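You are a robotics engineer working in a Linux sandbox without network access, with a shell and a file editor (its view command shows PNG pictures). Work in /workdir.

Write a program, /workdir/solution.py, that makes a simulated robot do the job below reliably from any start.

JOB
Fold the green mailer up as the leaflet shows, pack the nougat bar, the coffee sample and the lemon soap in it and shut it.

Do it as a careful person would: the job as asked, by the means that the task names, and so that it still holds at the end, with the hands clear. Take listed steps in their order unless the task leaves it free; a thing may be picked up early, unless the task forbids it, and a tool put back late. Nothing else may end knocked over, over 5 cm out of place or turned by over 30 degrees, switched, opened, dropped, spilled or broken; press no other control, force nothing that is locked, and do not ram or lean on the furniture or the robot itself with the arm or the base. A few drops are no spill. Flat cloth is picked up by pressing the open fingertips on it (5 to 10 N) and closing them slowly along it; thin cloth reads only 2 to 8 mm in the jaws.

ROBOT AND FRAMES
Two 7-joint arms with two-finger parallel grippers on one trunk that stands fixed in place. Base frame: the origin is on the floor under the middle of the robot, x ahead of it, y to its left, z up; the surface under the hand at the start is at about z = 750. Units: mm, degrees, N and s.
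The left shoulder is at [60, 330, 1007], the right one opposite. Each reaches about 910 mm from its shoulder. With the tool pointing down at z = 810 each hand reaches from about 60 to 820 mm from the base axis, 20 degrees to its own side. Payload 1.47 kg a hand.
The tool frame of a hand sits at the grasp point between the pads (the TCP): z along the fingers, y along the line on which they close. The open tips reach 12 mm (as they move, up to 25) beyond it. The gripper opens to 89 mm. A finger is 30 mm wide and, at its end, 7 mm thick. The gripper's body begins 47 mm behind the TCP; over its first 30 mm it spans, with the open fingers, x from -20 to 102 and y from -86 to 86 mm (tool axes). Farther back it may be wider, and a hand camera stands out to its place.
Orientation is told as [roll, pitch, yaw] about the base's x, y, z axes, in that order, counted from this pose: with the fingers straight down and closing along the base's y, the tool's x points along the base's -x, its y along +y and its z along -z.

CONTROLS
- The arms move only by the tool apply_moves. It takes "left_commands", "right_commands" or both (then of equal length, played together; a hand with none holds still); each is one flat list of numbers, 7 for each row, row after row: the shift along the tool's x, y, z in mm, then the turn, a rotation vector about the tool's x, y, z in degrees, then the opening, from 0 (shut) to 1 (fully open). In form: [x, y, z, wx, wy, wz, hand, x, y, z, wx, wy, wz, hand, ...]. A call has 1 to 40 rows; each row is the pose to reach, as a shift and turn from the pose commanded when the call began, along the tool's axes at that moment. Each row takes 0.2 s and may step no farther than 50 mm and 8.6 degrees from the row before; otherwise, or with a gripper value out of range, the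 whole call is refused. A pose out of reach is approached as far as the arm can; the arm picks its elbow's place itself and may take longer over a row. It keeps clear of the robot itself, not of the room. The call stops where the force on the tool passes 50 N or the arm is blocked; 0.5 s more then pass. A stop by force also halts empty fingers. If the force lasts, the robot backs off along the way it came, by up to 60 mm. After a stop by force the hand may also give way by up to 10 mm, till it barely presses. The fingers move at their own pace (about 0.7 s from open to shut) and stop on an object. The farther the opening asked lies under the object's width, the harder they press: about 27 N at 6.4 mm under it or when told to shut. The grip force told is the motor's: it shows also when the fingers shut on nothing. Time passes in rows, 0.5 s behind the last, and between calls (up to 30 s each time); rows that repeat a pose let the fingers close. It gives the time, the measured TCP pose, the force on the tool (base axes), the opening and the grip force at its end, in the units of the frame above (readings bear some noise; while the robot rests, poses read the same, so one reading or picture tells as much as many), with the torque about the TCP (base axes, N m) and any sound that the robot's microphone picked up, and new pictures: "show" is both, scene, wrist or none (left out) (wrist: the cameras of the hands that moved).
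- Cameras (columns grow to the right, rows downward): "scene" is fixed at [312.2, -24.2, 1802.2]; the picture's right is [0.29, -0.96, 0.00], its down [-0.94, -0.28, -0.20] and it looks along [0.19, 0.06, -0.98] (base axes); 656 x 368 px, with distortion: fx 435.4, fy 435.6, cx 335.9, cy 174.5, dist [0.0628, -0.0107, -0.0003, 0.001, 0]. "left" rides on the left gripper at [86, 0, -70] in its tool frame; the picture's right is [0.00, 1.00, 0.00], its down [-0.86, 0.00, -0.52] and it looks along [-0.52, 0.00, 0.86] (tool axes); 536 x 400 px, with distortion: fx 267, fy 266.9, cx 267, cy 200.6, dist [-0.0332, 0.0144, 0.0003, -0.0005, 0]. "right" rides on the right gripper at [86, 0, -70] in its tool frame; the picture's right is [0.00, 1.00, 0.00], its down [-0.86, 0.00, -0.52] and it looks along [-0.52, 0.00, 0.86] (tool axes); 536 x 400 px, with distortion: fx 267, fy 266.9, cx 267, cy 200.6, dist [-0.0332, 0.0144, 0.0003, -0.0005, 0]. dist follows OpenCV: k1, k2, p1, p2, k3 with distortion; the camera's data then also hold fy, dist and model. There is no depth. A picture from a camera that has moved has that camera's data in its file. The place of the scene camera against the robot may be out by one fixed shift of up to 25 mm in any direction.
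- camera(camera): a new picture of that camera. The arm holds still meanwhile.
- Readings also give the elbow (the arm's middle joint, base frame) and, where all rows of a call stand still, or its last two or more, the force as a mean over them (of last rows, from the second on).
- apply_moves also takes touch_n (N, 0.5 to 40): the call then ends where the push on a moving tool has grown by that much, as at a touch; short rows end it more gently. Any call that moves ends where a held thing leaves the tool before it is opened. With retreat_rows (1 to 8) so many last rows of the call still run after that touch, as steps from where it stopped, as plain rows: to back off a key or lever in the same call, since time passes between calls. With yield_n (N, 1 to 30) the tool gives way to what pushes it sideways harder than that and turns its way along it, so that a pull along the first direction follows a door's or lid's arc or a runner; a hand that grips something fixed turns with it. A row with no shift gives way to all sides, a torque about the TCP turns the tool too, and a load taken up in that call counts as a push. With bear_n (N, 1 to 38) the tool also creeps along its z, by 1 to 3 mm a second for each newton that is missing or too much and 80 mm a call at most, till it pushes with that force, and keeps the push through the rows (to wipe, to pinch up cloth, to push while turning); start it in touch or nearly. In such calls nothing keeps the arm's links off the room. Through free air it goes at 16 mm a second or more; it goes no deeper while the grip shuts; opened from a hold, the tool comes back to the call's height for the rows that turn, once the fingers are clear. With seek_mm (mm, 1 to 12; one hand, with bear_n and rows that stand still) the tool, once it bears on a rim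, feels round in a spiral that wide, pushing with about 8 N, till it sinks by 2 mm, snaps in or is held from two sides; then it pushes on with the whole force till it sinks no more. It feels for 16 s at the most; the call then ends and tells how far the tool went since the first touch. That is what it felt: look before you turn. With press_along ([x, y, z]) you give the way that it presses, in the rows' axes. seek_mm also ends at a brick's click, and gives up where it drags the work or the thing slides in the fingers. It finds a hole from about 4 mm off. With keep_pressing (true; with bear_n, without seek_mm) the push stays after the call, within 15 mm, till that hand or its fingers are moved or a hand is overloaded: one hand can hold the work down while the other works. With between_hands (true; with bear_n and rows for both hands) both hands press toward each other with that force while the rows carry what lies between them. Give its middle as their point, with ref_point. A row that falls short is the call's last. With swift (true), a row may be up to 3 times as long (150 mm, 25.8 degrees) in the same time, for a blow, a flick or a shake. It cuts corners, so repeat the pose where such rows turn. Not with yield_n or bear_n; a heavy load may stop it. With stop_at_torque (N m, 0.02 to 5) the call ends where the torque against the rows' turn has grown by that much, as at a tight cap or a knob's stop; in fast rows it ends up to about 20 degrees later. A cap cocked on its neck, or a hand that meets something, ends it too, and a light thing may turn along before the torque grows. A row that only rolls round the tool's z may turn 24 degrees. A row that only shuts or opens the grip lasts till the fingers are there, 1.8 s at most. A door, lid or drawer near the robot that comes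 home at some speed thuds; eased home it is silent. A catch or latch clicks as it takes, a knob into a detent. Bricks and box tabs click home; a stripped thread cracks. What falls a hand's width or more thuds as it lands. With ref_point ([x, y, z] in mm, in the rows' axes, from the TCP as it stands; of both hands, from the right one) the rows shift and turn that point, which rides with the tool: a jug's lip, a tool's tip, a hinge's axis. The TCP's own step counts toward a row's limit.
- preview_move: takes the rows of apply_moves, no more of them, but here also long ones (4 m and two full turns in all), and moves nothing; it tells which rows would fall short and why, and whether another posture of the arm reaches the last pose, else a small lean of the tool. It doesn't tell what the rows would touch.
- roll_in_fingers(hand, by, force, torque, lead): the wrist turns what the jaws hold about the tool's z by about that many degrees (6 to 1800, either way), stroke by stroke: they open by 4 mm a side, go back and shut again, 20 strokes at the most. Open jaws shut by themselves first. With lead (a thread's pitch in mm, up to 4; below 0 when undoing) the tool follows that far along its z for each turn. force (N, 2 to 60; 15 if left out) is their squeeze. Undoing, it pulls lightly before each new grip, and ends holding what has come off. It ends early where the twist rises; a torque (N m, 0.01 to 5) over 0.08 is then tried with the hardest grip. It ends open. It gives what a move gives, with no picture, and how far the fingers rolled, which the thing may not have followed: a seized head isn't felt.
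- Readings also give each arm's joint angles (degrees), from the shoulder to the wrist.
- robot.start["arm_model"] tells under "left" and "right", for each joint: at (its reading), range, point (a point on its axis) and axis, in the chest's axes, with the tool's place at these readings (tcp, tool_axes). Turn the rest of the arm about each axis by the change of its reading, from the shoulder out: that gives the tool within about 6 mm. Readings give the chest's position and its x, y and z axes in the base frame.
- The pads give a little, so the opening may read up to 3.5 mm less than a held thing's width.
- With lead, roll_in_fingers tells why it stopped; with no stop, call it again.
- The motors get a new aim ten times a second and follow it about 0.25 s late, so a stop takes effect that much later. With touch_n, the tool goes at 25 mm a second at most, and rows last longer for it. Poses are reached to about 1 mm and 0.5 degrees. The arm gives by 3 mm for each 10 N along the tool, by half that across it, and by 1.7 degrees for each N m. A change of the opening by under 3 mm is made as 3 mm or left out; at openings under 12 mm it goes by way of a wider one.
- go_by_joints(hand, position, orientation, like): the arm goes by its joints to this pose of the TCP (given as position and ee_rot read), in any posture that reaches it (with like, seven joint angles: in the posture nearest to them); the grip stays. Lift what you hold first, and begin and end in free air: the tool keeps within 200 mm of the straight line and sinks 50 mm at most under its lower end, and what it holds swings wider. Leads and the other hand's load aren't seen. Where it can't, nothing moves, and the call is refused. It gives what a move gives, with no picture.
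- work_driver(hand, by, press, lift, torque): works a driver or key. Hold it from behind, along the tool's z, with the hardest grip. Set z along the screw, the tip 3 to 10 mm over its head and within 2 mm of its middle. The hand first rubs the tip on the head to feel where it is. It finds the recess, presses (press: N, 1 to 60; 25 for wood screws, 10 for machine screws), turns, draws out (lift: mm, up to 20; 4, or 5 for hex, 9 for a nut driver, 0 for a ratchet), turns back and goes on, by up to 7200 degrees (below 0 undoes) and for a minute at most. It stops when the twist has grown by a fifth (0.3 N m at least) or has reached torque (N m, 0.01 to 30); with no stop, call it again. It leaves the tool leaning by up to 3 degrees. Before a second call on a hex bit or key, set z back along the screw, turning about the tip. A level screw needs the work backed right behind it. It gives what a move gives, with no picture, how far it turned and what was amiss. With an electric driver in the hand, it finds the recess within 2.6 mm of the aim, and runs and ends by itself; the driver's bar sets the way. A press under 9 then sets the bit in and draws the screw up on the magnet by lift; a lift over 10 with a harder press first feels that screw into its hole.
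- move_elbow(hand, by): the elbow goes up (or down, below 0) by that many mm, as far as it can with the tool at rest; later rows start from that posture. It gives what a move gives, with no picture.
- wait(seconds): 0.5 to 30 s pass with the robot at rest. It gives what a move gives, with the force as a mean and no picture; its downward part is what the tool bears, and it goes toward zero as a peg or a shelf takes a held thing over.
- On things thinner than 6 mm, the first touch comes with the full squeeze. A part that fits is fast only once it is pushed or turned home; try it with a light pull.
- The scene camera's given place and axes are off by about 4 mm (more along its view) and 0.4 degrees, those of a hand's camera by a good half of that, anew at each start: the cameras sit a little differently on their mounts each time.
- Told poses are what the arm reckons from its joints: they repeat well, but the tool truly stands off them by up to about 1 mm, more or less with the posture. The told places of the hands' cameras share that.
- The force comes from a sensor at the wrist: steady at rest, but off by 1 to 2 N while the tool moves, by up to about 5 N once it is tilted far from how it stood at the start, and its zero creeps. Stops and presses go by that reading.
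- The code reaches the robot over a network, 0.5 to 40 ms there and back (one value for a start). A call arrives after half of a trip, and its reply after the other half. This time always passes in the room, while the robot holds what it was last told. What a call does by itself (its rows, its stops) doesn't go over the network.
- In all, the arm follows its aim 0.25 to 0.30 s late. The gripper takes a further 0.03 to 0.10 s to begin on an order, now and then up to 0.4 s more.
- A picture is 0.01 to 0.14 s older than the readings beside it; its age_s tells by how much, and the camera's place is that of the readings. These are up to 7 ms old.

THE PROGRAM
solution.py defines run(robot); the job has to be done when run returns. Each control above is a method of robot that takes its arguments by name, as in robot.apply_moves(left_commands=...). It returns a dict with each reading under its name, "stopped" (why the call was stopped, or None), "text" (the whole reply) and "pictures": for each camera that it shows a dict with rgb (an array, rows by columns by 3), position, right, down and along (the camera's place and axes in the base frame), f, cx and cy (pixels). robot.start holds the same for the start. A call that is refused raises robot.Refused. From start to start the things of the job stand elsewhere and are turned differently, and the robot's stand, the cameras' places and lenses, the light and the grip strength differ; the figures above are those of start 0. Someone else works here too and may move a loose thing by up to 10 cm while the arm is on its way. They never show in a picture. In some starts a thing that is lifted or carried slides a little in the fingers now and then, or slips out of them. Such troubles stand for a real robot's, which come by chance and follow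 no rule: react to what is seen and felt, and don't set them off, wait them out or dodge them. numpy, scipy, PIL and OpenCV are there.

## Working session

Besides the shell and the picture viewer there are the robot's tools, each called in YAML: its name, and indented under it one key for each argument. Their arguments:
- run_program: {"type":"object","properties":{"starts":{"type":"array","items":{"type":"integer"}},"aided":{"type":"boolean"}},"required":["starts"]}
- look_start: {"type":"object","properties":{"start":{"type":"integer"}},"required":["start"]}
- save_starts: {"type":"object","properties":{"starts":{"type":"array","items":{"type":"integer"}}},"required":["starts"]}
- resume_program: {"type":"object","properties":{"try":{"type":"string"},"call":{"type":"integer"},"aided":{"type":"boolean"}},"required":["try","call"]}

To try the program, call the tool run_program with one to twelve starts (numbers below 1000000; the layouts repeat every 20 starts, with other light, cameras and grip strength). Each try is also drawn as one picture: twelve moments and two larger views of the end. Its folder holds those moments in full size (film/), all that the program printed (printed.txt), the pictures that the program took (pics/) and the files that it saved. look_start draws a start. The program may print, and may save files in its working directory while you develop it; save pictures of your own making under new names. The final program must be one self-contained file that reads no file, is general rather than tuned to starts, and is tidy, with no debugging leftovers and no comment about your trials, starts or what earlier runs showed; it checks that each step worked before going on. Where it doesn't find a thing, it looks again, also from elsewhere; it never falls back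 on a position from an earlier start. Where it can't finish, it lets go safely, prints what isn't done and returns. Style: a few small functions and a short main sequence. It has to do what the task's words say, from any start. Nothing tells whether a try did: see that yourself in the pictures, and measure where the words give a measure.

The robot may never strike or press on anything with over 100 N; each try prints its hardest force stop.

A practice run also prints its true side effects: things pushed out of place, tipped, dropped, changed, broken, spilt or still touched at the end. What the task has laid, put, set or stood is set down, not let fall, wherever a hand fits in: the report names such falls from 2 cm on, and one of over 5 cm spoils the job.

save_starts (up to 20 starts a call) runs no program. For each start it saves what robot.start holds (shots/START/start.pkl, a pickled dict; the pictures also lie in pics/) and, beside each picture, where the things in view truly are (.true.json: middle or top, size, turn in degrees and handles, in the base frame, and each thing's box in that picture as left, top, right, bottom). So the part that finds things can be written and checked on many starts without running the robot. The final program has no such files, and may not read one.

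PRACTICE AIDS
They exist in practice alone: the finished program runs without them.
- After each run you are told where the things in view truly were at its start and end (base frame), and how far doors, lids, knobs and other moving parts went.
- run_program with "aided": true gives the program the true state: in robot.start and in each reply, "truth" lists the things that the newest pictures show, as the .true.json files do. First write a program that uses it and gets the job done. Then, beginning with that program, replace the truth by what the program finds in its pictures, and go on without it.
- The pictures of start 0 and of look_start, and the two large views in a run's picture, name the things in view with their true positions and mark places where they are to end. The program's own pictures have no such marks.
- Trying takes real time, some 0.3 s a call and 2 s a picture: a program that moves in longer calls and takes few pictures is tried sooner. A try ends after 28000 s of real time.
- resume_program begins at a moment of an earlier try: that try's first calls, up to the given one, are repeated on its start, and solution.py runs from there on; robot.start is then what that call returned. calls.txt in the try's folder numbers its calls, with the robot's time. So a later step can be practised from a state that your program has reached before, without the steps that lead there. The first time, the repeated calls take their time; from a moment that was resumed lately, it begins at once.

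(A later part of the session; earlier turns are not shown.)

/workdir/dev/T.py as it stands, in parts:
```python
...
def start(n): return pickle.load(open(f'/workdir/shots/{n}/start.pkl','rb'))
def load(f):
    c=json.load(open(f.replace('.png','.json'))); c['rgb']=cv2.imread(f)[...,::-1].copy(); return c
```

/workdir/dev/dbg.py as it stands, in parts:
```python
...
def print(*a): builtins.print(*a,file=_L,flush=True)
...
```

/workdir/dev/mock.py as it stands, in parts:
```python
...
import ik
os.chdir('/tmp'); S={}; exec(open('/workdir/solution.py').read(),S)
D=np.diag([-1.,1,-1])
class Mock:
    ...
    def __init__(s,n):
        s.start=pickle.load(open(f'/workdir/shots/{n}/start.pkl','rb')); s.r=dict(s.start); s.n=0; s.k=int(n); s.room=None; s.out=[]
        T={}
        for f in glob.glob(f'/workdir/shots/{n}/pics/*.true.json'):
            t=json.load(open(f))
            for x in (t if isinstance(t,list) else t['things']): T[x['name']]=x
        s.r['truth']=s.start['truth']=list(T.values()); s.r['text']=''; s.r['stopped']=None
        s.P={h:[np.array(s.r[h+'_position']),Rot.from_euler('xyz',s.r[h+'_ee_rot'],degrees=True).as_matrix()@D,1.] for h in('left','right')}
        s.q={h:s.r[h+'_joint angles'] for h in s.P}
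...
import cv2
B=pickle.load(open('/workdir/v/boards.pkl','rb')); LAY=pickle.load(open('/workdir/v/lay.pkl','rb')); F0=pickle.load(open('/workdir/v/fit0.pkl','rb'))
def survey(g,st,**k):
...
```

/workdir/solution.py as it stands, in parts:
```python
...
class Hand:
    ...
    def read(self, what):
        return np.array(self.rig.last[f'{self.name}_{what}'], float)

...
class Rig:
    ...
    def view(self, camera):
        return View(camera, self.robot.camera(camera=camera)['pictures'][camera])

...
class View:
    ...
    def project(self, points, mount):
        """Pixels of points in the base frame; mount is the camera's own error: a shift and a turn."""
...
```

```bash
cd /workdir && for s in 1 7; do echo "### $s"; cut -c1-230 runs/071_start$s/log.txt | head -90; done
```

```text
### 1
== 0 begin 0.0
SEE survey 19s n1269 r0.000 at 402 1 -0.3 err 1.3 1.0 -0.3 sd 0.2 0.4 |
edge 204.0 goal [359.          14.96777881   0.        ]
hold    35s |l 100.9 0.8 2.9 F 2.8 -3.5 10.6 |r 99.1 0.5 2.6 F 1.2 -1.6 5.3 |  BOX -4 -16 1 y0 t0 
drag    38s |l 100.3 2.6 3.0 F -0.4 3.2 7.2 |r 99.0 3.6 2.6 F 2.9 3.2 10.9 |  BOX 3 14 1 y-1 t0 
SEE survey 42s n622 r0.000 at 358 18 -1.3 err 1.3 0.9 -0.3 sd 0.2 0.3 |
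== 1 raise_walls 49.4
hold    57s |l -1.6 93.2 5.4 F 4.4 -5.0 19.8 |r 149.8 -100.3 149.6 F -0.3 -0.0 -0.3 |  BOX 2 -0 2 y0 t0 
edge    63s |r 25.5 -115.7 0.1 F 0.8 -4.3 1.7 |  BOX 2 1 2 y0 t0 
second  67s |r -24.3 -114.5 1.3 F -0.2 -5.9 -0.4 | bw=4 BOX 2 2 5 y0 t4 
flat    71s |r 1.3 -104.6 21.9 F 0.8 -2.6 0.5 | bw=8 fw=2 BOX 2 3 11 y0 t9 
tilt    77s |l -2.3 111.6 3.0 F 2.1 0.3 18.6 |r 28.6 44.8 151.0 F -0.7 -1.6 1.0 GAP24 | bw=79 fw=4 l=4 BOX 3 55 64 y0 t83 
down    80s |l -2.5 111.5 2.5 F 2.2 -1.0 20.2 |r 54.7 -99.7 23.9 F 0.0 -0.3 1.2 | bw=33 BOX 3 13 34 y0 t33 
free    81s |l 0.1 92.6 64.7 F 0.7 -0.0 0.5 |r 54.7 -110.1 13.4 F 0.0 -0.2 1.3 | bw=32 BOX 3 12 33 y0 t32 
rock    84s |l 39.6 28.1 15.4 F -0.1 -0.1 0.4 |r 54.7 -110.1 13.3 F 0.0 -0.4 1.2 | bw=31 BOX 3 3 13 y0 t11 
rock    86s |l 38.2 29.5 11.2 F 0.3 -0.0 4.3 |r 55.0 -110.7 12.4 F 0.2 -1.4 0.1 | bw=31 fw=4 BOX 3 4 11 y1 t10 STOP:row 6 (left hand): the force on the tool changed  
hold    88s |l 37.2 30.1 2.3 F 3.8 -8.7 31.7 |r 55.4 -110.9 11.4 F 1.1 -1.8 -2.9 | bw=31 fw=27 BOX 4 5 1 y1 t0 
front   94s |l 37.0 18.5 1.8 F 4.3 -2.7 28.9 |r 52.3 -29.9 35.8 F 0.3 -2.8 1.9 | bw=30 fw=124 BOX 6 9 1 y2 t0 
press   96s |r 50.0 -21.7 24.9 F 0.7 -3.9 14.7 GAP24 | bw=30 fw=140 lfe=-10 rfe=-10 BOX 6 9 1 y2 t0 
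press   98s |r 49.8 -18.7 20.7 F 1.8 -4.6 21.3 GAP22 | bw=30 fw=148 lfe=-30 rfe=-30 BOX 6 9 1 y2 t0 
press   100s |r 49.9 -15.0 13.8 F 3.2 -5.2 23.7 GAP21 | bw=30 fw=161 lfe=-76 rfe=-76 BOX 6 9 1 y2 t0 
keep    101s |r 50.0 -15.2 14.2 F 1.5 -4.5 17.2 GAP21 | bw=30 fw=160 lfe=-75 rfe=-75 BOX 6 9 1 y2 t0 
SEE l 106s n208 r0.003 at 368 14 0.7 err 1.4 2.4 -0.3 sd 0.4 0.5 | f=152~12(162) b=33~2(30) l=-2~3(0)
under   114s |l 58.2 249.2 74.4 F 1.2 -0.3 2.8 |r 46.3 -16.9 25.0 F 0.4 -4.0 16.0 | bw=30 fw=162 lfe=-75 rfe=-75 BOX 2 -1 1 y0 t0 
up      119s |l 57.9 2.1 196.4 F 1.4 0.5 3.1 |r 46.3 -16.8 25.0 F 0.7 -3.8 15.5 | bw=104 fw=161 lfe=-75 l=8 rfe=-75 BOX 2 -1 1 y0 t0 
low     123s |l -45.4 48.4 52.6 F 1.7 2.9 1.3 |r 46.2 -16.6 25.1 F 0.5 -4.2 16.0 | bw=106 fw=161 lfe=-75 rfe=-75 BOX 1 -1 1 y0 t0 
back    125s |l -45.1 30.6 44.4 F 0.8 8.4 4.2 |r 46.2 -16.7 25.0 F 0.3 -4.5 15.3 | bw=126 fw=162 lfe=-75 l=-13 rfe=-75 tf=-2 BOX 1 -1 1 y0 t0 
press   126s |l -45.6 24.3 35.3 F 2.5 5.4 16.4 GAP25 | bw=138 fw=162 lfe=-75 l=-30 rbe=-4 rfe=-75 tf=-2 BOX 1 -1 1 y0 t0 
press   128s |l -45.9 22.2 31.2 F 4.0 5.4 23.5 GAP23 | bw=143 fw=162 lfe=-75 l=-37 rbe=-13 rfe=-75 tf=-2 BOX 1 -1 1 y0 t0 
press   130s |l -45.9 20.2 28.3 F 5.0 4.7 29.1 GAP22 | bw=148 fw=161 lfe=-75 l=-42 rbe=-24 rfe=-75 tf=-2 BOX 2 -1 1 y0 t0 
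press   132s |l -46.0 18.8 26.1 F 6.6 4.0 32.5 GAP21 | bw=150 fw=161 lbe=-34 lfe=-75 l=-46 rbe=-34 rfe=-75 tf=-2 BOX 2 -1 1 y0 t0 
press   134s |l -46.0 16.9 22.3 F 6.3 3.5 34.4 GAP18 | bw=156 fw=161 lbe=-51 lfe=-75 l=-53 rbe=-51 rfe=-75 tf=-2 BOX 2 -1 1 y0 t0 
press   135s |l -46.2 14.9 17.5 F 6.9 4.0 36.7 GAP17 | bw=163 fw=161 lbe=-77 lfe=-75 l=-61 rbe=-77 rfe=-75 tf=-2 BOX 2 -1 1 y0 t0 
keep    137s |l -45.9 15.2 18.5 F -0.1 10.3 14.1 GAP17 | bw=162 fw=161 lbe=-77 lfe=-75 l=-60 rbe=-77 rfe=-75 tf=-2 BOX 2 -1 1 y0 t0 
off     145s |l 211.3 16.9 144.9 F -0.1 0.2 0.1 |r 141.4 -111.6 128.8 F 0.4 -0.0 0.2 | bw=162? fw=97 lbe=-39 lfe=-42 l=-60? rbe=-77? rfe=-42 tf=-2? BOX 2 -5 1 y-1 t0 
SEE l+r 153s n451 r0.014 at 364 12 0.3 err 0.6 -0.4 0.3 sd 0.3 0.4 | f=98~1(97) b=90~1(162) l=-26~1(-27) lfe=-43~1(-42) lbe=-42~2(-39) rfe=-43~1(-42) rbe=-37~1(-39)
== 2 ears 152.9
hold    159s |l 176.8 13.3 210.4 F -0.1 0.1 -0.4 |r 39.4 -2.2 4.5 F 8.7 -5.6 29.4 | bw=88 fw=96 lbe=-39? lfe=-42 l=-27 rbe=-39 rfe=-42 
SEE l 160s n172 r0.014 at 365 14 0.7 err 1.8 1.8 0.7 sd 0.7 0.5 | f=97~1(96) b=90~1(88) l=-27~1(-27)
ear     173s |l 53.1 -33.0 21.6 F 1.1 1.3 0.4 | bw=88 fw=86 lbe=-39 lfe=160 l=-27 rbe=-39 rfe=-42 
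off     175s |l 179.7 -19.5 35.9 F 0.1 0.0 0.4 | bw=88 fw=84 lbe=-39 lfe=81 l=-27 rbe=-39 rfe=-42 
ear     187s |l 52.8 36.3 21.2 F -0.6 -1.5 -0.2 | bw=81 fw=86 lbe=156 lfe=81 l=-27 rbe=-39 rfe=-42 
off     191s |l 178.8 18.1 35.6 F 0.3 -0.1 0.3 | bw=81 fw=86 lbe=80 lfe=64 l=-27? rbe=-39 rfe=-42 
SEE l 194s n167 r0.004 at 368 13 0.3 err 1.6 0.3 0.3 sd 0.7 0.6 | f=87~1(86) b=83~1(81) l=-28~1(-27) lfe=80~12(64) lbe=81~12(80)
hold    213s |l 39.2 -2.3 4.3 F 7.3 -6.6 28.7 |r 283.4 0.8 275.6 F -0.1 0.2 -0.2 | bw=81 fw=86 lbe=80 lfe=64 l=-27 rbe=-39? rfe=-42 BOX 0 -3 1 y-0 t0 
SEE r 216s n173 r0.008 at 367 12 -0.5 err 1.6 -1.4 -0.5 sd 0.8 0.4 | f=88~1(86) b=82~1(81) l=-26~1(-27)
ear     228s |r 53.8 -31.7 21.5 F 0.4 0.8 -0.3 | bw=81 fw=87 lbe=80 lfe=64 l=-27 rbe=-39 rfe=157 
off     230s |r 179.6 -18.7 35.3 F 0.1 0.2 -0.1 | bw=81 fw=86 lbe=80 lfe=64 l=-27? rbe=-39 rfe=80 
ear     242s |r 54.1 37.9 21.5 F 0.4 -0.5 0.6 | bw=76 fw=86 lbe=80 lfe=64 l=-27? rbe=156 rfe=80 
off     244s |r 179.7 17.8 35.2 F 0.2 0.5 0.0 | bw=76 fw=86 lbe=80 lfe=64 l=-27? rbe=80 rfe=75 
SEE r 247s n154 r0.008 at 368 12 -0.6 err 2.3 -0.2 -0.6 sd 0.8 0.7 | f=88~1(86) b=77~1(76) l=-27~1(-27) rfe=80~12(75) rbe=81~12(80)
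== 3 right_side 246.8
edge    257s |r 217.4 25.6 0.1 F 4.2 1.5 -0.5 | bw=76 fw=86 lbe=80 lfe=64 l=-27 rbe=80? rfe=75 
second  260s |r 216.7 -24.4 1.5 F 5.7 -0.2 0.5 | bw=76 fw=86 lbe=80 lfe=64 l=-27 rbe=80? rfe=75 riw=3 row=3 rwt=3 
buckle  262s |r 214.0 -25.7 9.3 F 7.8 -2.1 1.0 | bw=76 fw=86 lbe=80 lfe=64 l=-27 rbe=80? rfe=75 riw=10 rwt=10 
fold88  266s |r 158.1 1.4 53.1 F 1.8 0.5 0.4 | bw=76 fw=86 lbe=80 lfe=64 l=-27? rbe=80 rfe=75 riw=71 row=7 rwt=14 
off     269s |r 229.4 -0.9 69.0 F -0.3 -0.0 -0.6 | bw=76 fw=86 lbe=80 lfe=64 l=-27 rbe=80 rfe=75 riw=34 row=7? 
SEE r 275s n180 r0.003 at 369 13 -0.6 err 1.9 1.2 -0.6 sd 0.7 0.7 | f=87~1(86) b=77~1(76) l=-28~1(-27) rt=-6~7(1) ri=42~7(34)
0,62    287s |r 174.7 15.9 41.7 F 2.0 0.5 0.7 | bw=76 fw=86 lbe=80 lfe=64 l=-27? rbe=80 rfe=75 riw=50 row=14 rwt=6 BOX 2 -1 1 y1 t0 
45,80   290s |r 110.8 16.0 86.5 F 2.3 -0.6 2.9 | bw=76 fw=82 lbe=80 lfe=64 l=-27? rbe=84 rfe=86 riw=50 row=71 rwt=6 BOX 2 -1 1 y1 t0 
86,95   294s |r 50.6 16.7 67.1 F 3.4 0.4 3.9 | bw=76 fw=82 lbe=80 lfe=64 l=-27? rbe=93 rfe=95 riw=88 row=91 rwt=12 BOX 2 -1 1 y1 t0 
90,158  296s |r 60.9 15.6 35.5 F -1.4 -1.7 19.1 GAP25 | bw=77 fw=82 lbe=80 lfe=64 l=-27? rbe=90 rfe=90 riw=120 row=90 rwt=24 BOX 2 -1 1 y1 t0 
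near    299s |r 83.0 15.6 31.1 F -7.1 -1.1 14.0 | bw=78 fw=82 lbe=80 lfe=64 l=-27? rbe=89 rfe=90 riw=116 row=90 rwt=37 BOX 2 -1 1 y1 t0 
palm 85.3 15.8 19.6 F -8.4 -0.2 8.9 op 26.8 2.4 [89.5, 47.1, 114.2, 82.4, 80.0, 89.4, 89.4] tab 69.71 9.08 
pinch 92.6 16.0 18.5 F -0.1 -1.8 6.5 op 9.2 25.0 [90.5, 57.2, 122.2, 82.5, 81.6, 89.9, 90.0] tab 87.01 4.82 
pull 92.6 16.0 18.4 F -3.2 2.0 4.2 op 9.2 24.3 [90.4, 58.7, 120.7, 82.6, 81.9, 89.9, 89.9] tab 86.93 4.69 
open 92.4 15.3 15.7 F -0.1 -3.0 21.5 op 20.4 0.0 [90.1, 68.0, 105.6, 82.8, 82.7, 89.7, 89.7] tab 80.57 4.11 
home 92.1 15.1 15.1 F -0.1 -3.2 30.7 op 20.4 0.4 [90.1, 70.6, 102.7, 83.0, 83.0, 89.7, 89.7] tab 80.16 3.87 
palm 93.3 15.5 15.7 F 0.5 -1.5 16.1 op 25.6 0.1 [89.3, 72.0, 101.3, 83.1, 83.1, 89.4, 89.4] tab 80.14 3.90 
pinch 92.9 16.1 16.9 F -1.9 3.0 6.1 op 9.2 26.7 [90.0, 69.4, 110.7, 83.1, 83.1, 89.6, 89.6] tab 87.12 3.62 
pull 92.9 16.1 16.9 F -0.1 -4.0 7.1 op 9.2 26.8 [90.0, 69.2, 110.8, 83.1, 83.0, 89.6, 89.6] tab 87.03 3.64 
open 93.1 15.5 14.1 F -0.5 -1.8 19.4 op 20.8 0.0 [89.7, 84.2, 96.2, 88.1, 87.9, 89.5, 89.5] tab 87.04 2.00 CLICKCLICK
home 92.7 15.3 12.9 F -0.6 -3.4 33.0 op 20.8 0.0 [89.6, 91.7, 88.8, 88.2, 88.0, 89.5, 89.5] tab 87.11 1.15 
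SEE l+r 346s n453 r0.007 at 369 13 -0.6 err 0.6 1.5 -0.6 sd 0.4 0.3 | f=90~1(88) b=88~1(88) l=-27~1(-27)
== 4 left_side 346.4
hold    352s |l 175.7 10.2 210.2 F 0.1 0.2 -0.7 |r 39.4 -2.9 4.4 F 6.8 -6.0 30.6 | bw=88 fw=88 lbe=80 lfe=64 l=-27 rbe=90 rfe=90 riw=89 row=90 rwt=90 BOX 2 -1 1 y1 t0 
SEE l 354s n173 r0.004 at 370 11 -0.1 err 1.0 0.2 -0.1 sd 0.7 0.7 | f=90~1(88) b=89~1(88) l=-27~1(-27)
edge    363s |l 217.7 24.7 0.0 F 5.1 0.2 -0.9 | bw=88 fw=88 lbe=80? lfe=64? l=-27 rbe=90 rfe=90 riw=89 row=90 rwt=90 
second  367s |l 216.7 -25.0 1.7 F 6.8 -0.1 -0.5 | bw=88 fw=88 lbe=80? lfe=64? liw=2 low=3 lwt=3 l=-27 rbe=90 rfe=90 riw=89 row=90 rwt=90 
buckle  369s |l 213.9 -26.9 9.5 F 10.4 -2.1 1.3 | bw=88 fw=88 lbe=80? lfe=64? liw=10 lwt=10 l=-27 rbe=90 rfe=90 riw=89 row=90 rwt=90 
fold88  373s |l 158.2 2.3 52.6 F 1.9 -0.7 0.0 | bw=88 fw=88 lbe=80? lfe=64 liw=70 low=7 lwt=14 l=-27? rbe=90 rfe=90 riw=89 row=90 rwt=90 
off     376s |l 229.8 -0.7 69.8 F 0.1 0.1 -0.8 | bw=88 fw=88 lbe=80? lfe=64? liw=33 low=7? l=-27 rbe=90 rfe=90 riw=89 row=90 rwt=90 
SEE l 381s n181 r0.004 at 371 11 0.0 err 1.4 -0.6 0.0 sd 0.7 0.7 | f=90~1(88) b=89~1(88) l=-28~1(-27) lt=-3~7(1) li=40~7(33)
0,62    392s |l 174.7 15.3 42.0 F 0.8 -0.8 0.2 | bw=88 fw=88 lbe=80? lfe=65 liw=55 low=10 lwt=8 l=-27? rbe=90 rfe=90 riw=89 row=90 rwt=90 
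45,80   395s |l 110.7 15.6 86.3 F 1.3 -2.2 2.0 | bw=88? fw=88 lbe=80 lfe=66 liw=117 lwt=10 l=-27? rbe=90 rfe=90 riw=89 row=90 rwt=90 
86,95   400s |l 49.7 15.5 68.1 F 0.8 -1.8 0.7 | bw=88 fw=88 lbe=84 lfe=77 liw=143 lwt=10? l=-27? rbe=90 rfe=90 riw=89 row=90 rwt=90 
90,158  403s |l 69.0 15.4 30.1 F -1.2 -2.1 -0.5 | bw=88 fw=88 lbe=86 lfe=86 liw=80 lwt=10? l=-27? rbe=90 rfe=90 riw=89 row=90 rwt=90 
near    404s |l 90.7 15.1 26.5 F -1.0 -2.3 -0.8 | bw=88 fw=88 lbe=80 lfe=81 liw=80 lwt=10? l=-27? rbe=90 rfe=90 riw=89 row=90 rwt=90 
palm 91.7 15.8 12.0 F -1.1 -4.8 18.8 op 24.8 1.3 [-0.0, 0.6, 79.6, 88.1, 88.2, 81.3, 79.7] tab 167.94 59.12 
pinch 91.4 15.4 12.2 F 0.6 -7.0 9.2 op 3.2 25.2 [0.0, 0.6, 79.6, 88.3, 88.2, 89.9, 89.9] tab 167.94 59.12 
### 7
== 0 begin 0.0
SEE survey 18s n1300 r0.000 at 431 -49 -0.9 err 0.8 0.0 0.1 sd 0.2 0.3 |
edge 258.0 goal [428.         -42.95959729   0.        ]
== 1 raise_walls 31.2
hold    38s |l 149.5 -99.8 150.4 F 0.0 0.2 -0.2 |r -1.5 93.8 5.4 F 4.3 -7.2 20.0 |  BOX -1 1 2 y-0 t0 
edge    45s |l 24.5 -114.1 0.2 F 0.5 -2.8 0.1 |  BOX -2 2 2 y-0 t0 
second  49s |l -24.7 -112.3 1.4 F 0.2 -5.3 0.3 | bw=4 BOX -2 4 5 y-0 t4 
flat    53s |l 0.9 -101.2 22.4 F 0.1 -2.3 -1.1 | bw=9 fw=3 BOX -2 5 11 y-0 t9 
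tilt    58s |l 27.9 44.6 151.6 F -0.7 -1.2 -0.6 |r -2.4 111.9 3.0 F 2.2 -1.1 18.6 GAP23 | bw=80 fw=4 l=2 BOX -2 56 62 y-0 t82 
down    61s |l 54.2 -99.7 23.9 F -0.2 0.2 -0.5 |r -2.7 111.9 2.7 F 2.8 -3.2 20.9 | bw=33 BOX -2 14 35 y-0 t34 
free    63s |l 54.2 -109.9 13.1 F -0.1 0.2 -0.5 |r 0.1 93.9 62.5 F 0.8 -0.6 -0.7 | bw=32 BOX -2 14 34 y-0 t33 
rock    66s |l 54.2 -109.9 13.0 F 0.1 -0.0 -0.6 |r 39.7 28.2 16.6 F 0.0 -0.2 1.2 | bw=17 l=-2 BOX -2 5 17 y-0 t15 
rock    68s |l 54.6 -111.0 12.0 F 0.6 -1.0 -1.3 |r 39.4 27.9 11.0 F 1.1 -0.7 5.3 | bw=12 fw=3 l=-3 BOX -2 4 11 y-0 t9 STOP:row 6 (right hand): the force on the tool changed 
hold    69s |l 55.0 -111.2 11.0 F 1.1 -1.0 -4.2 |r 38.2 29.5 2.2 F 3.7 -8.3 28.3 | bw=3 fw=26 l=-4 BOX -3 6 2 y-1 t0 
front   76s |l 51.6 -30.2 35.8 F -0.0 -2.7 1.2 |r 37.8 18.0 1.8 F 3.7 -4.1 29.6 | bw=3 fw=124 l=-4 BOX -4 9 1 y-1 t0 
press   78s |l 49.4 -21.3 24.3 F 2.2 -4.6 14.8 GAP23 | bw=3 fw=142 lfe=-13 l=-4? rfe=-13 BOX -4 10 1 y-1 t0 
press   79s |l 49.1 -17.9 19.8 F 2.9 -6.2 20.8 GAP21 | bw=3 fw=151 lfe=-40 l=-4? rfe=-40 BOX -4 10 1 y-1 t0 
keep    81s |l 49.4 -16.4 17.1 F 1.1 -2.3 12.9 GAP20 | bw=3 fw=156 lfe=-60 l=-4? rfe=-60 BOX -4 10 1 y-1 t0 
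SEE r 86s n266 r0.002 at 441 -46 -2.2 err 0.0 -0.6 -0.2 sd 0.3 0.4 | f=151~12(161) b=6~2(3) l=-8~2(-4)
under   94s |l 45.5 -16.6 25.4 F 0.5 -1.7 15.0 |r 57.5 249.1 74.7 F 0.8 -1.1 -0.1 | bw=3 fw=161 lfe=-75 l=-4 rfe=-75 
up      98s |l 45.5 -16.6 25.4 F 0.8 -1.8 15.3 |r 58.3 1.3 196.5 F 0.9 -1.6 0.0 | bw=3 fw=161 lfe=-75 l=-4? rfe=-75 
low     102s |l 45.5 -16.6 25.4 F 0.9 -2.0 15.4 |r -45.5 48.6 53.6 F 1.5 -0.9 -0.2 | bw=3 fw=161 lfe=-75 l=-4 rfe=-75 
back    104s |l 45.5 -16.6 25.4 F 0.9 -1.9 15.2 |r -45.1 25.1 41.1 F 1.3 -1.4 -0.1 | bw=3 fw=161 lfe=-75 l=-4 rfe=-75 
press   106s |r -45.7 10.7 8.3 F 1.5 -1.5 -0.5 GAP18 | bw=3 fw=161 lfe=-75 l=-4 rfe=-75 
keep    107s |r -45.1 11.1 4.6 F 4.8 -4.5 16.1 GAP20 | bw=3 fw=160 lfe=-75 l=-4 rfe=-75 
off     116s |l 142.4 -112.2 125.7 F 0.0 0.2 -0.4 |r 211.9 18.4 144.8 F 0.3 0.0 0.0 | bw=3? fw=97 lfe=-43 l=-4? rfe=-43 BOX -8 3 10 y-1 t8 
SEE r+l 124s n451 r0.003 at 444 -39 -3.3 err 0.4 -0.5 -0.3 sd 0.3 0.3 | f=108~1(97) b=8~1(3) l=-10~1(-4) lfe=-58~2(-43) lbe=-5~2(0) rfe=-57~2(-43) rbe=-3~2(0)
== 2 ears 123.6
hold    130s |l 168.7 2.9 210.2 F -0.2 0.1 -0.5 |r 38.4 -2.1 4.7 F 6.2 -7.9 30.6 | bw=2 fw=95 lfe=-43 l=-3 rfe=-43 
SEE l 131s n203 r0.008 at 444 -37 -3.5 err 0.4 0.7 -0.5 sd 0.4 0.4 | f=99~1(95) b=6~1(2) l=-7~2(-3)
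ear     142s |l 54.4 -32.9 21.0 F 0.4 0.8 -0.2 | bw=2 fw=86 lfe=158 l=-3? rfe=-43 
off     145s |l 181.1 -18.8 35.7 F -0.4 0.1 -0.3 | bw=2 fw=85 lfe=80 l=-3? rfe=-43 
ear     156s |l 55.1 38.2 20.9 F -0.4 0.4 -0.2 | bw=2 fw=85 lfe=80 l=-3? rfe=-43 
off     160s |l 180.9 18.0 34.7 F -0.1 0.3 -0.2 | bw=2 fw=85 lfe=75 l=-3? rfe=-43 
SEE l 162s n222 r0.004 at 445 -37 -3.4 err 0.4 1.3 -0.4 sd 0.4 0.4 | f=88~1(85) b=5~1(2) l=-5~2(-3) lfe=81~12(75) lbe=4~3(0)
hold    180s |l 38.6 -0.8 4.8 F 5.6 -7.1 30.3 |r 237.0 -62.3 275.8 F 0.2 0.2 0.1 | bw=2 fw=85 lfe=75 l=-2 rfe=-43 
SEE r 183s n208 r0.007 at 446 -40 -3.2 err 0.7 -2.3 -0.2 sd 0.4 0.4 | f=88~1(85) b=4~1(2) l=-5~2(-2)
ear     194s |r 54.4 -32.8 21.8 F 1.4 -0.0 0.0 | bw=2 fw=86 lfe=75 l=-2? rfe=157 
off     198s |r 179.4 -17.4 35.2 F 0.1 -0.3 0.3 | bw=2 fw=86 lfe=75 l=-2? rfe=80 
ear     209s |r 54.7 38.6 21.4 F -0.5 0.9 0.3 | bw=2 fw=86 lfe=75 l=-2? rfe=80 
off     212s |r 179.7 18.4 35.7 F 0.2 -0.1 0.3 | bw=2 fw=86 lfe=75 l=-2? rfe=71 
SEE r 216s n219 r0.003 at 446 -41 -3.2 err -0.1 -1.9 -0.2 sd 0.4 0.4 | f=88~1(86) b=4~1(2) l=-4~2(-2) rfe=81~12(71) rbe=4~3(0)
== 3 right_side 215.6
edge    226s |r 215.7 25.2 0.1 F 3.7 0.8 0.1 | bw=2 fw=86 lfe=75 l=-2? rfe=71 BOX -2 -0 1 y0 t0 
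second  230s |r 214.7 -24.0 1.3 F 6.5 1.1 0.7 | bw=2 fw=86 lfe=75 l=-2? rfe=71 riw=2 row=3 rwt=3 BOX -2 1 1 y0 t0 
buckle  231s |r 211.9 -26.1 9.0 F 8.9 -2.3 1.7 | bw=2 fw=86 lfe=75 l=-2? rfe=71 riw=10 rwt=10 BOX -2 1 1 y0 t0 
fold88  235s |r 157.3 1.6 52.7 F 2.0 -0.1 1.0 | bw=2 fw=86 lfe=75 l=-2? rfe=71 riw=65 row=5 rwt=19 BOX -2 1 1 y0 t0 
off     239s |r 229.2 0.1 70.2 F 0.2 0.5 0.1 | bw=2 fw=86 lfe=75 l=-2? rfe=71 riw=30 rwt=7 BOX -2 1 1 y0 t0 
SEE r 244s n212 r0.002 at 447 -40 -3.4 err 0.4 -0.9 -0.4 sd 0.6 0.8 | f=88~1(86) b=4~1(2) l=-4~2(-2) rt=2~7(7) ri=39~8(30)
0,62    254s |r 174.9 16.5 42.1 F 0.4 0.7 0.5 | bw=2 fw=86 lfe=75 l=-2? rfe=71 riw=44 row=12 rwt=12 
45,80   258s |r 111.4 16.3 86.7 F 0.9 1.7 1.8 | bw=2 fw=81 lfe=75 l=-2? rfe=84 riw=47 row=66 rwt=13 
86,95   261s |r 50.2 16.9 67.5 F 0.1 2.2 2.5 | bw=2 fw=81 lfe=75 l=-2? rfe=102 riw=77 row=92 rwt=22 
90,158  268s |r 67.3 17.1 29.4 F -2.5 2.4 3.5 | bw=2 fw=82 lfe=75 l=-2? rfe=90 riw=127 row=90 rwt=30 
near    269s |r 88.7 16.8 26.2 F -5.4 3.9 0.6 | bw=2 fw=82 lfe=75 l=-2? rfe=90 riw=127 row=90 rwt=40 
palm 90.2 15.2 17.8 F -4.0 0.4 17.8 op 27.2 0.6 [89.8, 53.4, 115.9, 81.9, 2.2, 89.5, 0.1] tab 77.08 6.31 
pinch 90.4 15.6 18.0 F -5.1 3.1 5.9 op 9.2 7.7 [90.4, 59.8, 119.7, 82.3, 2.2, 89.9, 0.1] tab 86.96 4.58 
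pull 90.4 15.6 18.0 F -4.0 1.3 8.4 op 9.2 8.1 [90.4, 60.1, 119.5, 82.3, 2.2, 89.9, 0.1] tab 87.05 4.55 
open 90.1 15.3 16.1 F -3.2 0.0 21.7 op 21.2 0.1 [89.9, 70.0, 104.7, 83.0, 2.2, 89.5, 0.1] tab 81.61 3.83 
home 90.6 15.1 15.5 F -2.6 -2.0 31.0 op 21.2 0.1 [89.4, 71.0, 103.7, 83.0, 2.2, 89.4, 0.1] tab 81.59 3.82 
palm 90.5 15.5 16.1 F -2.8 0.9 19.1 op 26.0 0.0 [89.4, 70.9, 103.7, 83.0, 2.2, 89.4, 0.1] tab 81.49 3.84 
pinch 90.6 15.8 17.0 F -2.9 1.7 8.2 op 9.2 14.2 [90.0, 69.5, 110.5, 83.1, 2.2, 89.6, 0.1] tab 87.02 3.61 
pull 90.6 15.8 17.0 F -3.3 0.6 6.2 op 9.2 14.0 [89.9, 69.5, 110.5, 83.1, 2.2, 89.6, 0.1] tab 87.02 3.62 
open 91.1 15.6 14.2 F -3.0 -0.3 21.7 op 20.8 0.0 [89.5, 85.3, 95.1, 87.0, 2.2, 89.5, 0.1] tab 87.03 1.90 CLICKCLICK
home 90.7 15.5 13.2 F -3.1 -2.6 33.2 op 20.8 0.1 [89.5, 90.8, 89.6, 87.9, 2.2, 89.5, 0.1] tab 87.01 1.26 
!! rest 696 ['ow 3 (row 3: joint 1, 5 at its end (1 is at the shoulder); short by 33.0 mm and 1.0 degrees)']
SEE l+r 326s n285 r0.008 at 449 -39 -3.2 err 1.9 0.9 -0.2 sd 0.6 0.3 | f=87~1(88) b=77~2(2) l=-23~3(-2)
== 4 left_side 326.0
hold    332s |l 174.1 9.0 209.6 F -0.1 0.2 0.0 |r 38.3 -3.5 4.6 F 5.3 -9.1 30.3 | bw=2 fw=88 lfe=75 l=-2 rfe=90 riw=90 row=90 rwt=90 
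poor 59 38211 2261
poor 71 38122 2124
poor 107 25106 2812
poor 78 25882 3624
FAILED the mailer is not seen as expected
```

View /workdir/start0/pics/000_scene.png

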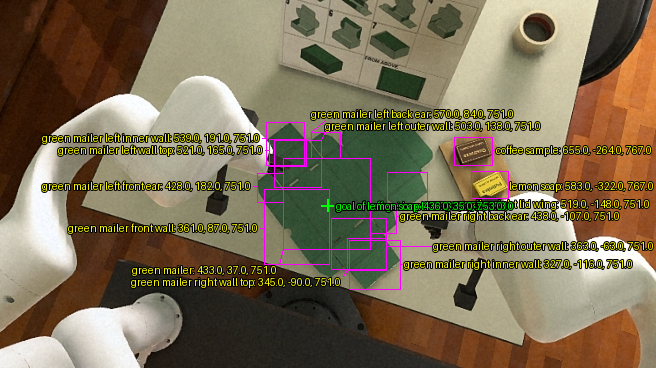

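```bash
cd /workdir && python3 - <<'E'
import json,glob,pickle
B=pickle.load(open('v/boards.pkl','rb')); F0=pickle.load(open('v/fit0.pkl','rb'))
for n in range(20):
    T={}
    for f in glob.glob(f'shots/{n}/pics/*.true.json'):
        t=json.load(open(f))
        for x in (t if isinstance(t,list) else t['things']): T[x['name']]=x
    print(n,B[n][0],[ (k,v.get('centre'),v.get('size'),v.get('yaw')) for k,v in T.items() if 'green' not in k and k not in('lemon soap','coffee sample','nougat bar')], [round(F0[n][k]) for k in('x','y','heading')])
E
ls runs/071_start7 runs/071_start7/pics | head -40
```

```text
0 255 [] [429, 37, -35]
1 205 [('left sample board', [548.0, 311.0, 754.0], [130.0, 180.0, 8.0], -45.0)] [402, -1, 0]
2 205 [('right sample board', [483.0, -276.0, 754.0], [130.0, 180.0, 8.0], -39.0)] [397, 13, 1]
3 305 [('right sample board', [585.0, -267.0, 754.0], [130.0, 180.0, 8.0], -124.0)] [472, 59, -5]
4 305 [('right sample board', [569.0, -277.0, 754.0], [130.0, 180.0, 8.0], -34.0)] [493, 72, 34]
5 205 [('right sample board', [413.0, -363.0, 754.0], [130.0, 180.0, 8.0], -177.0)] [373, -45, 17]
6 255 [] [420, 24, 7]
7 255 [('right sample board', [454.0, -425.0, 754.0], [130.0, 180.0, 8.0], -98.0)] [428, -50, -1]
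8 255 [] [415, 30, 14]
9 255 [('right sample board', [507.0, -325.0, 754.0], [130.0, 180.0, 8.0], 42.0)] [446, 31, 20]
10 205 [('right sample board', [454.0, -383.0, 754.0], [130.0, 180.0, 8.0], -60.0)] [367, -90, -6]
11 355 [('right sample board', [602.0, -205.0, 754.0], [130.0, 180.0, 8.0], 159.0)] [528, 61, -11]
12 355 [] [515, 155, 20]
13 205 [('left sample board', [567.0, 599.0, 754.0], [130.0, 180.0, 8.0], 159.0)] [394, 215, 24]
14 305 [('right sample board', [641.0, -327.0, 754.0], [130.0, 180.0, 8.0], -60.0)] [477, 41, 20]
15 205 [('left sample board', [509.0, 295.0, 754.0], [130.0, 180.0, 8.0], -111.0), ('right sample board', [462.0, -347.0, 754.0], [130.0, 180.0, 8.0], -151.0)] [402, -49, 111]
16 205 [] [387, 19, 5]
17 255 [] [426, 76, -20]
18 205 [] [383, 72, 7]
19 255 [] [432, 8, 6]
runs/071_start7:
calls.txt
film
film.png
log.txt
pics
printed.txt
shapes.pkl
solution.py
st_123.6_288.pkl
st_215.6_290.pkl
st_31.2_198.pkl
st_326.0_291.pkl

runs/071_start7/pics:
000_left.json
000_left.png
000_right.json
000_right.png
000_scene.json
000_scene.png
006_left.json
006_left.png
007_right.json
007_right.png
009_left.json
009_left.png
010_right.json
010_right.png
013_left.json
013_left.png
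014_right.json
014_right.png
054_right.json
054_right.png
070_right.json
070_right.png
071_left.json
071_left.png
077_left.json
```

```bash
cd /workdir && python3 - <<'E'
import cv2,numpy as np
f=['009_left','010_right','054_right']
im=[cv2.imread(f'runs/071_start7/pics/{x}.png') for x in f]
cv2.imwrite('v/a.png',np.hstack(im))
E
```

```text
(no output)
```

View /workdir/v/a.png

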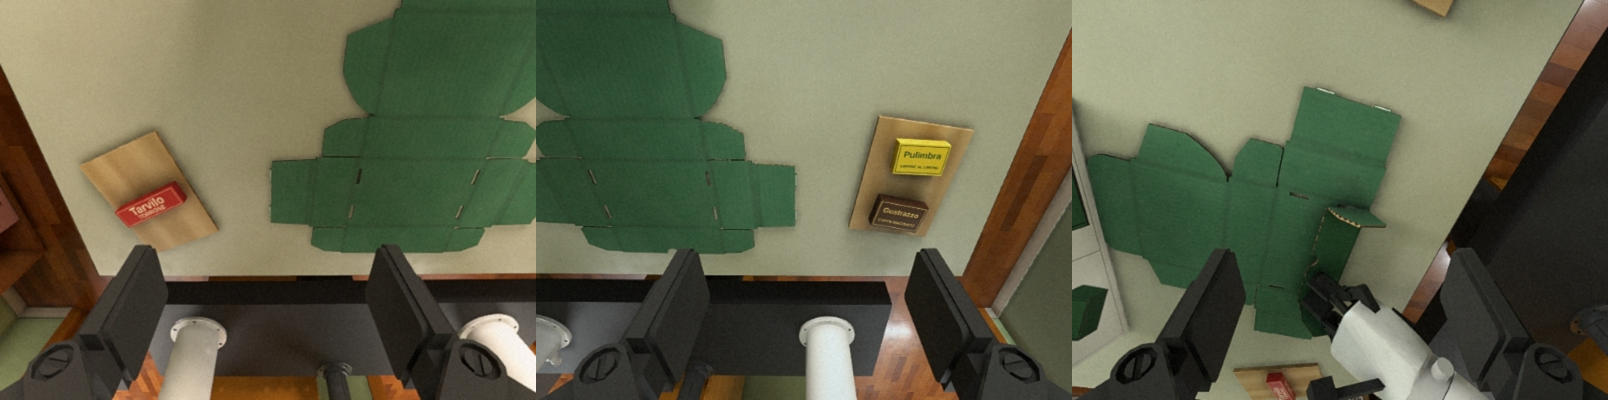

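```bash
cd /workdir && cat dev/S.py && python3 - <<'E'
import sys,os,pickle,cv2,numpy as np
os.chdir('/tmp'); S={}; exec(open('/workdir/solution.py').read(),S)
B=pickle.load(open('/workdir/v/boards.pkl','rb')); F0=pickle.load(open('/workdir/v/fit0.pkl','rb'))
out=[]
for n in range(20):
    st=pickle.load(open(f'/workdir/shots/{n}/start.pkl','rb')); v=S['View']('scene',st['pictures']['scene'])
    e=B[n][0]
    X,Y=np.meshgrid(e+np.arange(560,400,-1.),F0[n]['y']+np.arange(200,-200,-1.),indexing='ij')
    im=S['sample'](v.rgb,v.project(np.dstack([X,Y,0*X+750]),np.zeros(7))).astype(np.uint8)[:,:,::-1].copy()
    for d in (460,480): im[560-d,::6]=(0,0,255)
    cv2.putText(im,f'{n}',(5,150),0,.7,(255,0,0),2); out.append(im)
cv2.imwrite('/workdir/v/a.png',np.vstack([np.hstack(out[i:i+4]) for i in range(0,20,4)]))
E
```

```text
for f in ('T','core'): exec(open(f'/workdir/dev/{f}.py').read())
TABLE=750.
exec(open('/workdir/dev/see.py').read())
Z={k:np.zeros(7) for k in('left','right','scene')}
MS=np.array([2,2,2.5,.2,.2,.2,1])
def exact(T):
    "pose from all pivots and axes"
    P=[];Q=[]
    m=T['green mailer']
    return np.array([*m['centre'][:2],(m['yaw']+90+180)%360-180])
def draw(v,s,scale=1):
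    im=cv2.resize(np.uint8(v.rgb[...,::-1]),None,fx=scale,fy=scale); r=mailer(s); p=v.project(r,s.get(v.name,Z['left']))
    for i in range(len(RIMS)): cv2.polylines(im,[np.int32(((p[PANEL_OF==i,1,0]+.5)*scale-.5)*8)],True,(0,160,255),1,cv2.LINE_AA,3)
    for q in match_edges(v,s.get(v.name,Z['left']),r,3)[3]: cv2.circle(im,np.int32((q+.5)*scale),1,(255,0,255),-1)
    return im
```

View /workdir/v/a.png

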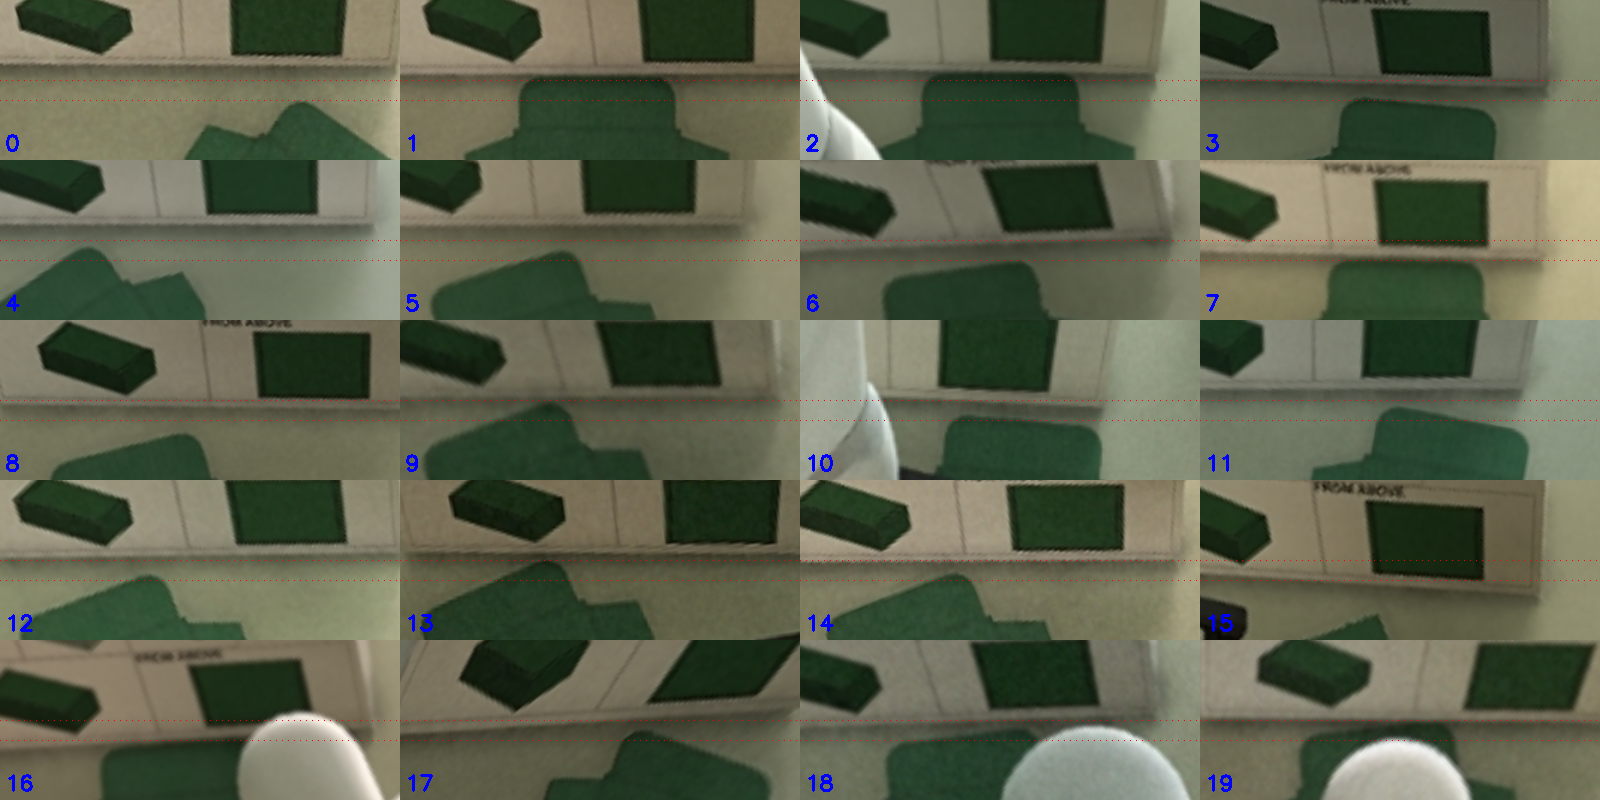

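```bash
cd /workdir && for s in 13 11; do echo "### $s"; grep -n "^!!\|^edge [0-9.]* goal\|^SEE surv\|^==" runs/071_start$s/log.txt | cut -c1-420| head -24; done; python3 - <<'E'
import pickle,numpy as np
B=pickle.load(open('v/boards.pkl','rb'))
for n in (11,12,13,17,10): print(n,B[n][0],[np.round(p).astype(int).tolist() for p in B[n][1]])
E
```

```text
### 13
1:== 0 begin 0.0
2:SEE survey 19s n1370 r0.000 at 397 216 24.2 err -0.2 0.2 0.2 sd 0.2 0.3 |
3:edge 204.0 goal [359.         194.24126026   0.        ]
6:SEE survey 47s n638 r0.000 at 359 190 -0.5 err 0.2 0.5 0.5 sd 0.2 0.3 |
7:== 1 raise_walls 55.1
11:!! scoop 527 ["ow 8 (row 8: the arm would meet the robot's body; short by 0.0 mm and 2.0 degrees)"]
12:!! scoop 528 ['ow 2 (row 2: the arm would meet the other arm; short by 2.0 mm and 5.0 degrees)']
14:!! crease_back 545 ['ow 8 (row 8: the arm would meet the other arm; short by 6.0 mm and 0.0 degrees)']
16:!! crease_back 548 ['ow 5 (row 5: the arm would meet the other arm; short by 7.0 mm and 0.0 degrees)']
19:!! crease_back 553 ['w 5 (row 5: the arm would meet the other arm; short by 4.0 mm and 0.0 degrees)']
21:!! crease_back 554 ['w 2 (row 2: the arm would meet the other arm; short by 6.0 mm and 0.0 degrees)']
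39:== 2 ears 153.5
42:!! fold_ear 619 ["w 5 (row 5: the arm would meet the robot's body; short by 28.0 mm and 4.0 degrees)"]
44:!! fold_ear 622 ["w 25 (row 25: the arm would meet the robot's body; short by 20.0 mm and 0.0 degrees)"]
50:!! observe 809 ['ow 17 (row 17: the arm is stretched; short by 19.0 mm and 1.0 degrees)']
54:!! fold_ear 619 ['ow 1 (row 1: the arm is stretched; short by 11.0 mm and 1.0 degrees)']
56:!! fold_ear 622 ['ow 21 (row 21: the arm is stretched; short by 8.0 mm and 0.0 degrees)']
58:!! observe 809 ['ow 2 (row 2: the arm is stretched; short by 35.0 mm and 0.0 degrees)']
60:== 3 right_side 232.7
61:!! lift_edge 515 ['ow 23 (row 23: the arm is stretched; short by 9.0 mm and 7.0 degrees)']
65:!! crease_side 638 ['ow 21 (row 21: the arm is stretched; short by 6.0 mm and 0.0 degrees)']
67:!! crease_side 639 ['ow 1 (row 1: the arm is stretched; short by 6.0 mm and 0.0 degrees)']
69:!! observe 809 ['ow 2 (row 2: the arm is stretched; short by 30.0 mm and 0.0 degrees)']
71:!! close_side 650 ['ow 13 (row 13: the arm is stretched; short by 15.0 mm and 0.0 degrees)']
### 11
1:== 0 begin 0.0
2:SEE survey 19s n1364 r0.000 at 530 62 -11.1 err -0.3 -0.1 -0.1 sd 0.2 0.3 |
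3:edge 357.0 goal [492.         143.90814325   0.        ]
6:SEE survey 44s n643 r0.000 at 512 138 -11.0 err 0.2 0.9 -0.0 sd 0.2 0.3 |
9:SEE survey 56s n643 r0.000 at 497 145 -3.4 err -0.3 0.1 -0.4 sd 0.2 0.3 |
12:SEE survey 68s n643 r0.000 at 495 144 -1.8 err -0.1 -0.1 0.2 sd 0.2 0.3 |
13:== 1 raise_walls 76.0
18:!! crease_back 545 ['ow 22 (row 22: the arm would meet the other arm; short by 4.0 mm and 0.0 degrees)']
43:== 2 ears 178.0
58:== 3 right_side 268.3
81:== 4 left_side 365.7
105:!! rest 696 ['w 1 (row 1: joint 1, 5 at its end (1 is at the shoulder); short by 22.0 mm and 1.0 degrees)']
107:== 5 fold_lid 468.2
134:!! rest 696 633.1 stopped in row 7 (left hand): the arm was blocked (upper arm on something outside); the co ['left_joint angles: [6.7, -42.9, 10.6, 150.8, 3.2, 53.1, 14.5]', 'right_joint angles: [6.0, -31.8, 3.9, 132.3, 2.0, 79.7, 9.1]']
11 355 [[[521, 520], [693, 576], [733, 452], [561, 396]], [[506, -263], [573, -96], [694, -145], [627, -312]]]
12 355 [[[452, 499], [613, 578], [670, 461], [509, 382]], [[737, -284], [559, -259], [577, -130], [755, -155]]]
13 205 [[[464, 538], [531, 705], [652, 656], [585, 489]], [[333, -159], [479, -54], [555, -159], [409, -264]]]
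17 255 [[[481, 494], [654, 543], [689, 418], [516, 369]], [[562, -299], [382, -293], [386, -163], [566, -169]]]
10 205 [[[416, 302], [501, 461], [616, 400], [531, 241]], [[340, -376], [495, -286], [560, -398], [405, -488]]]
```

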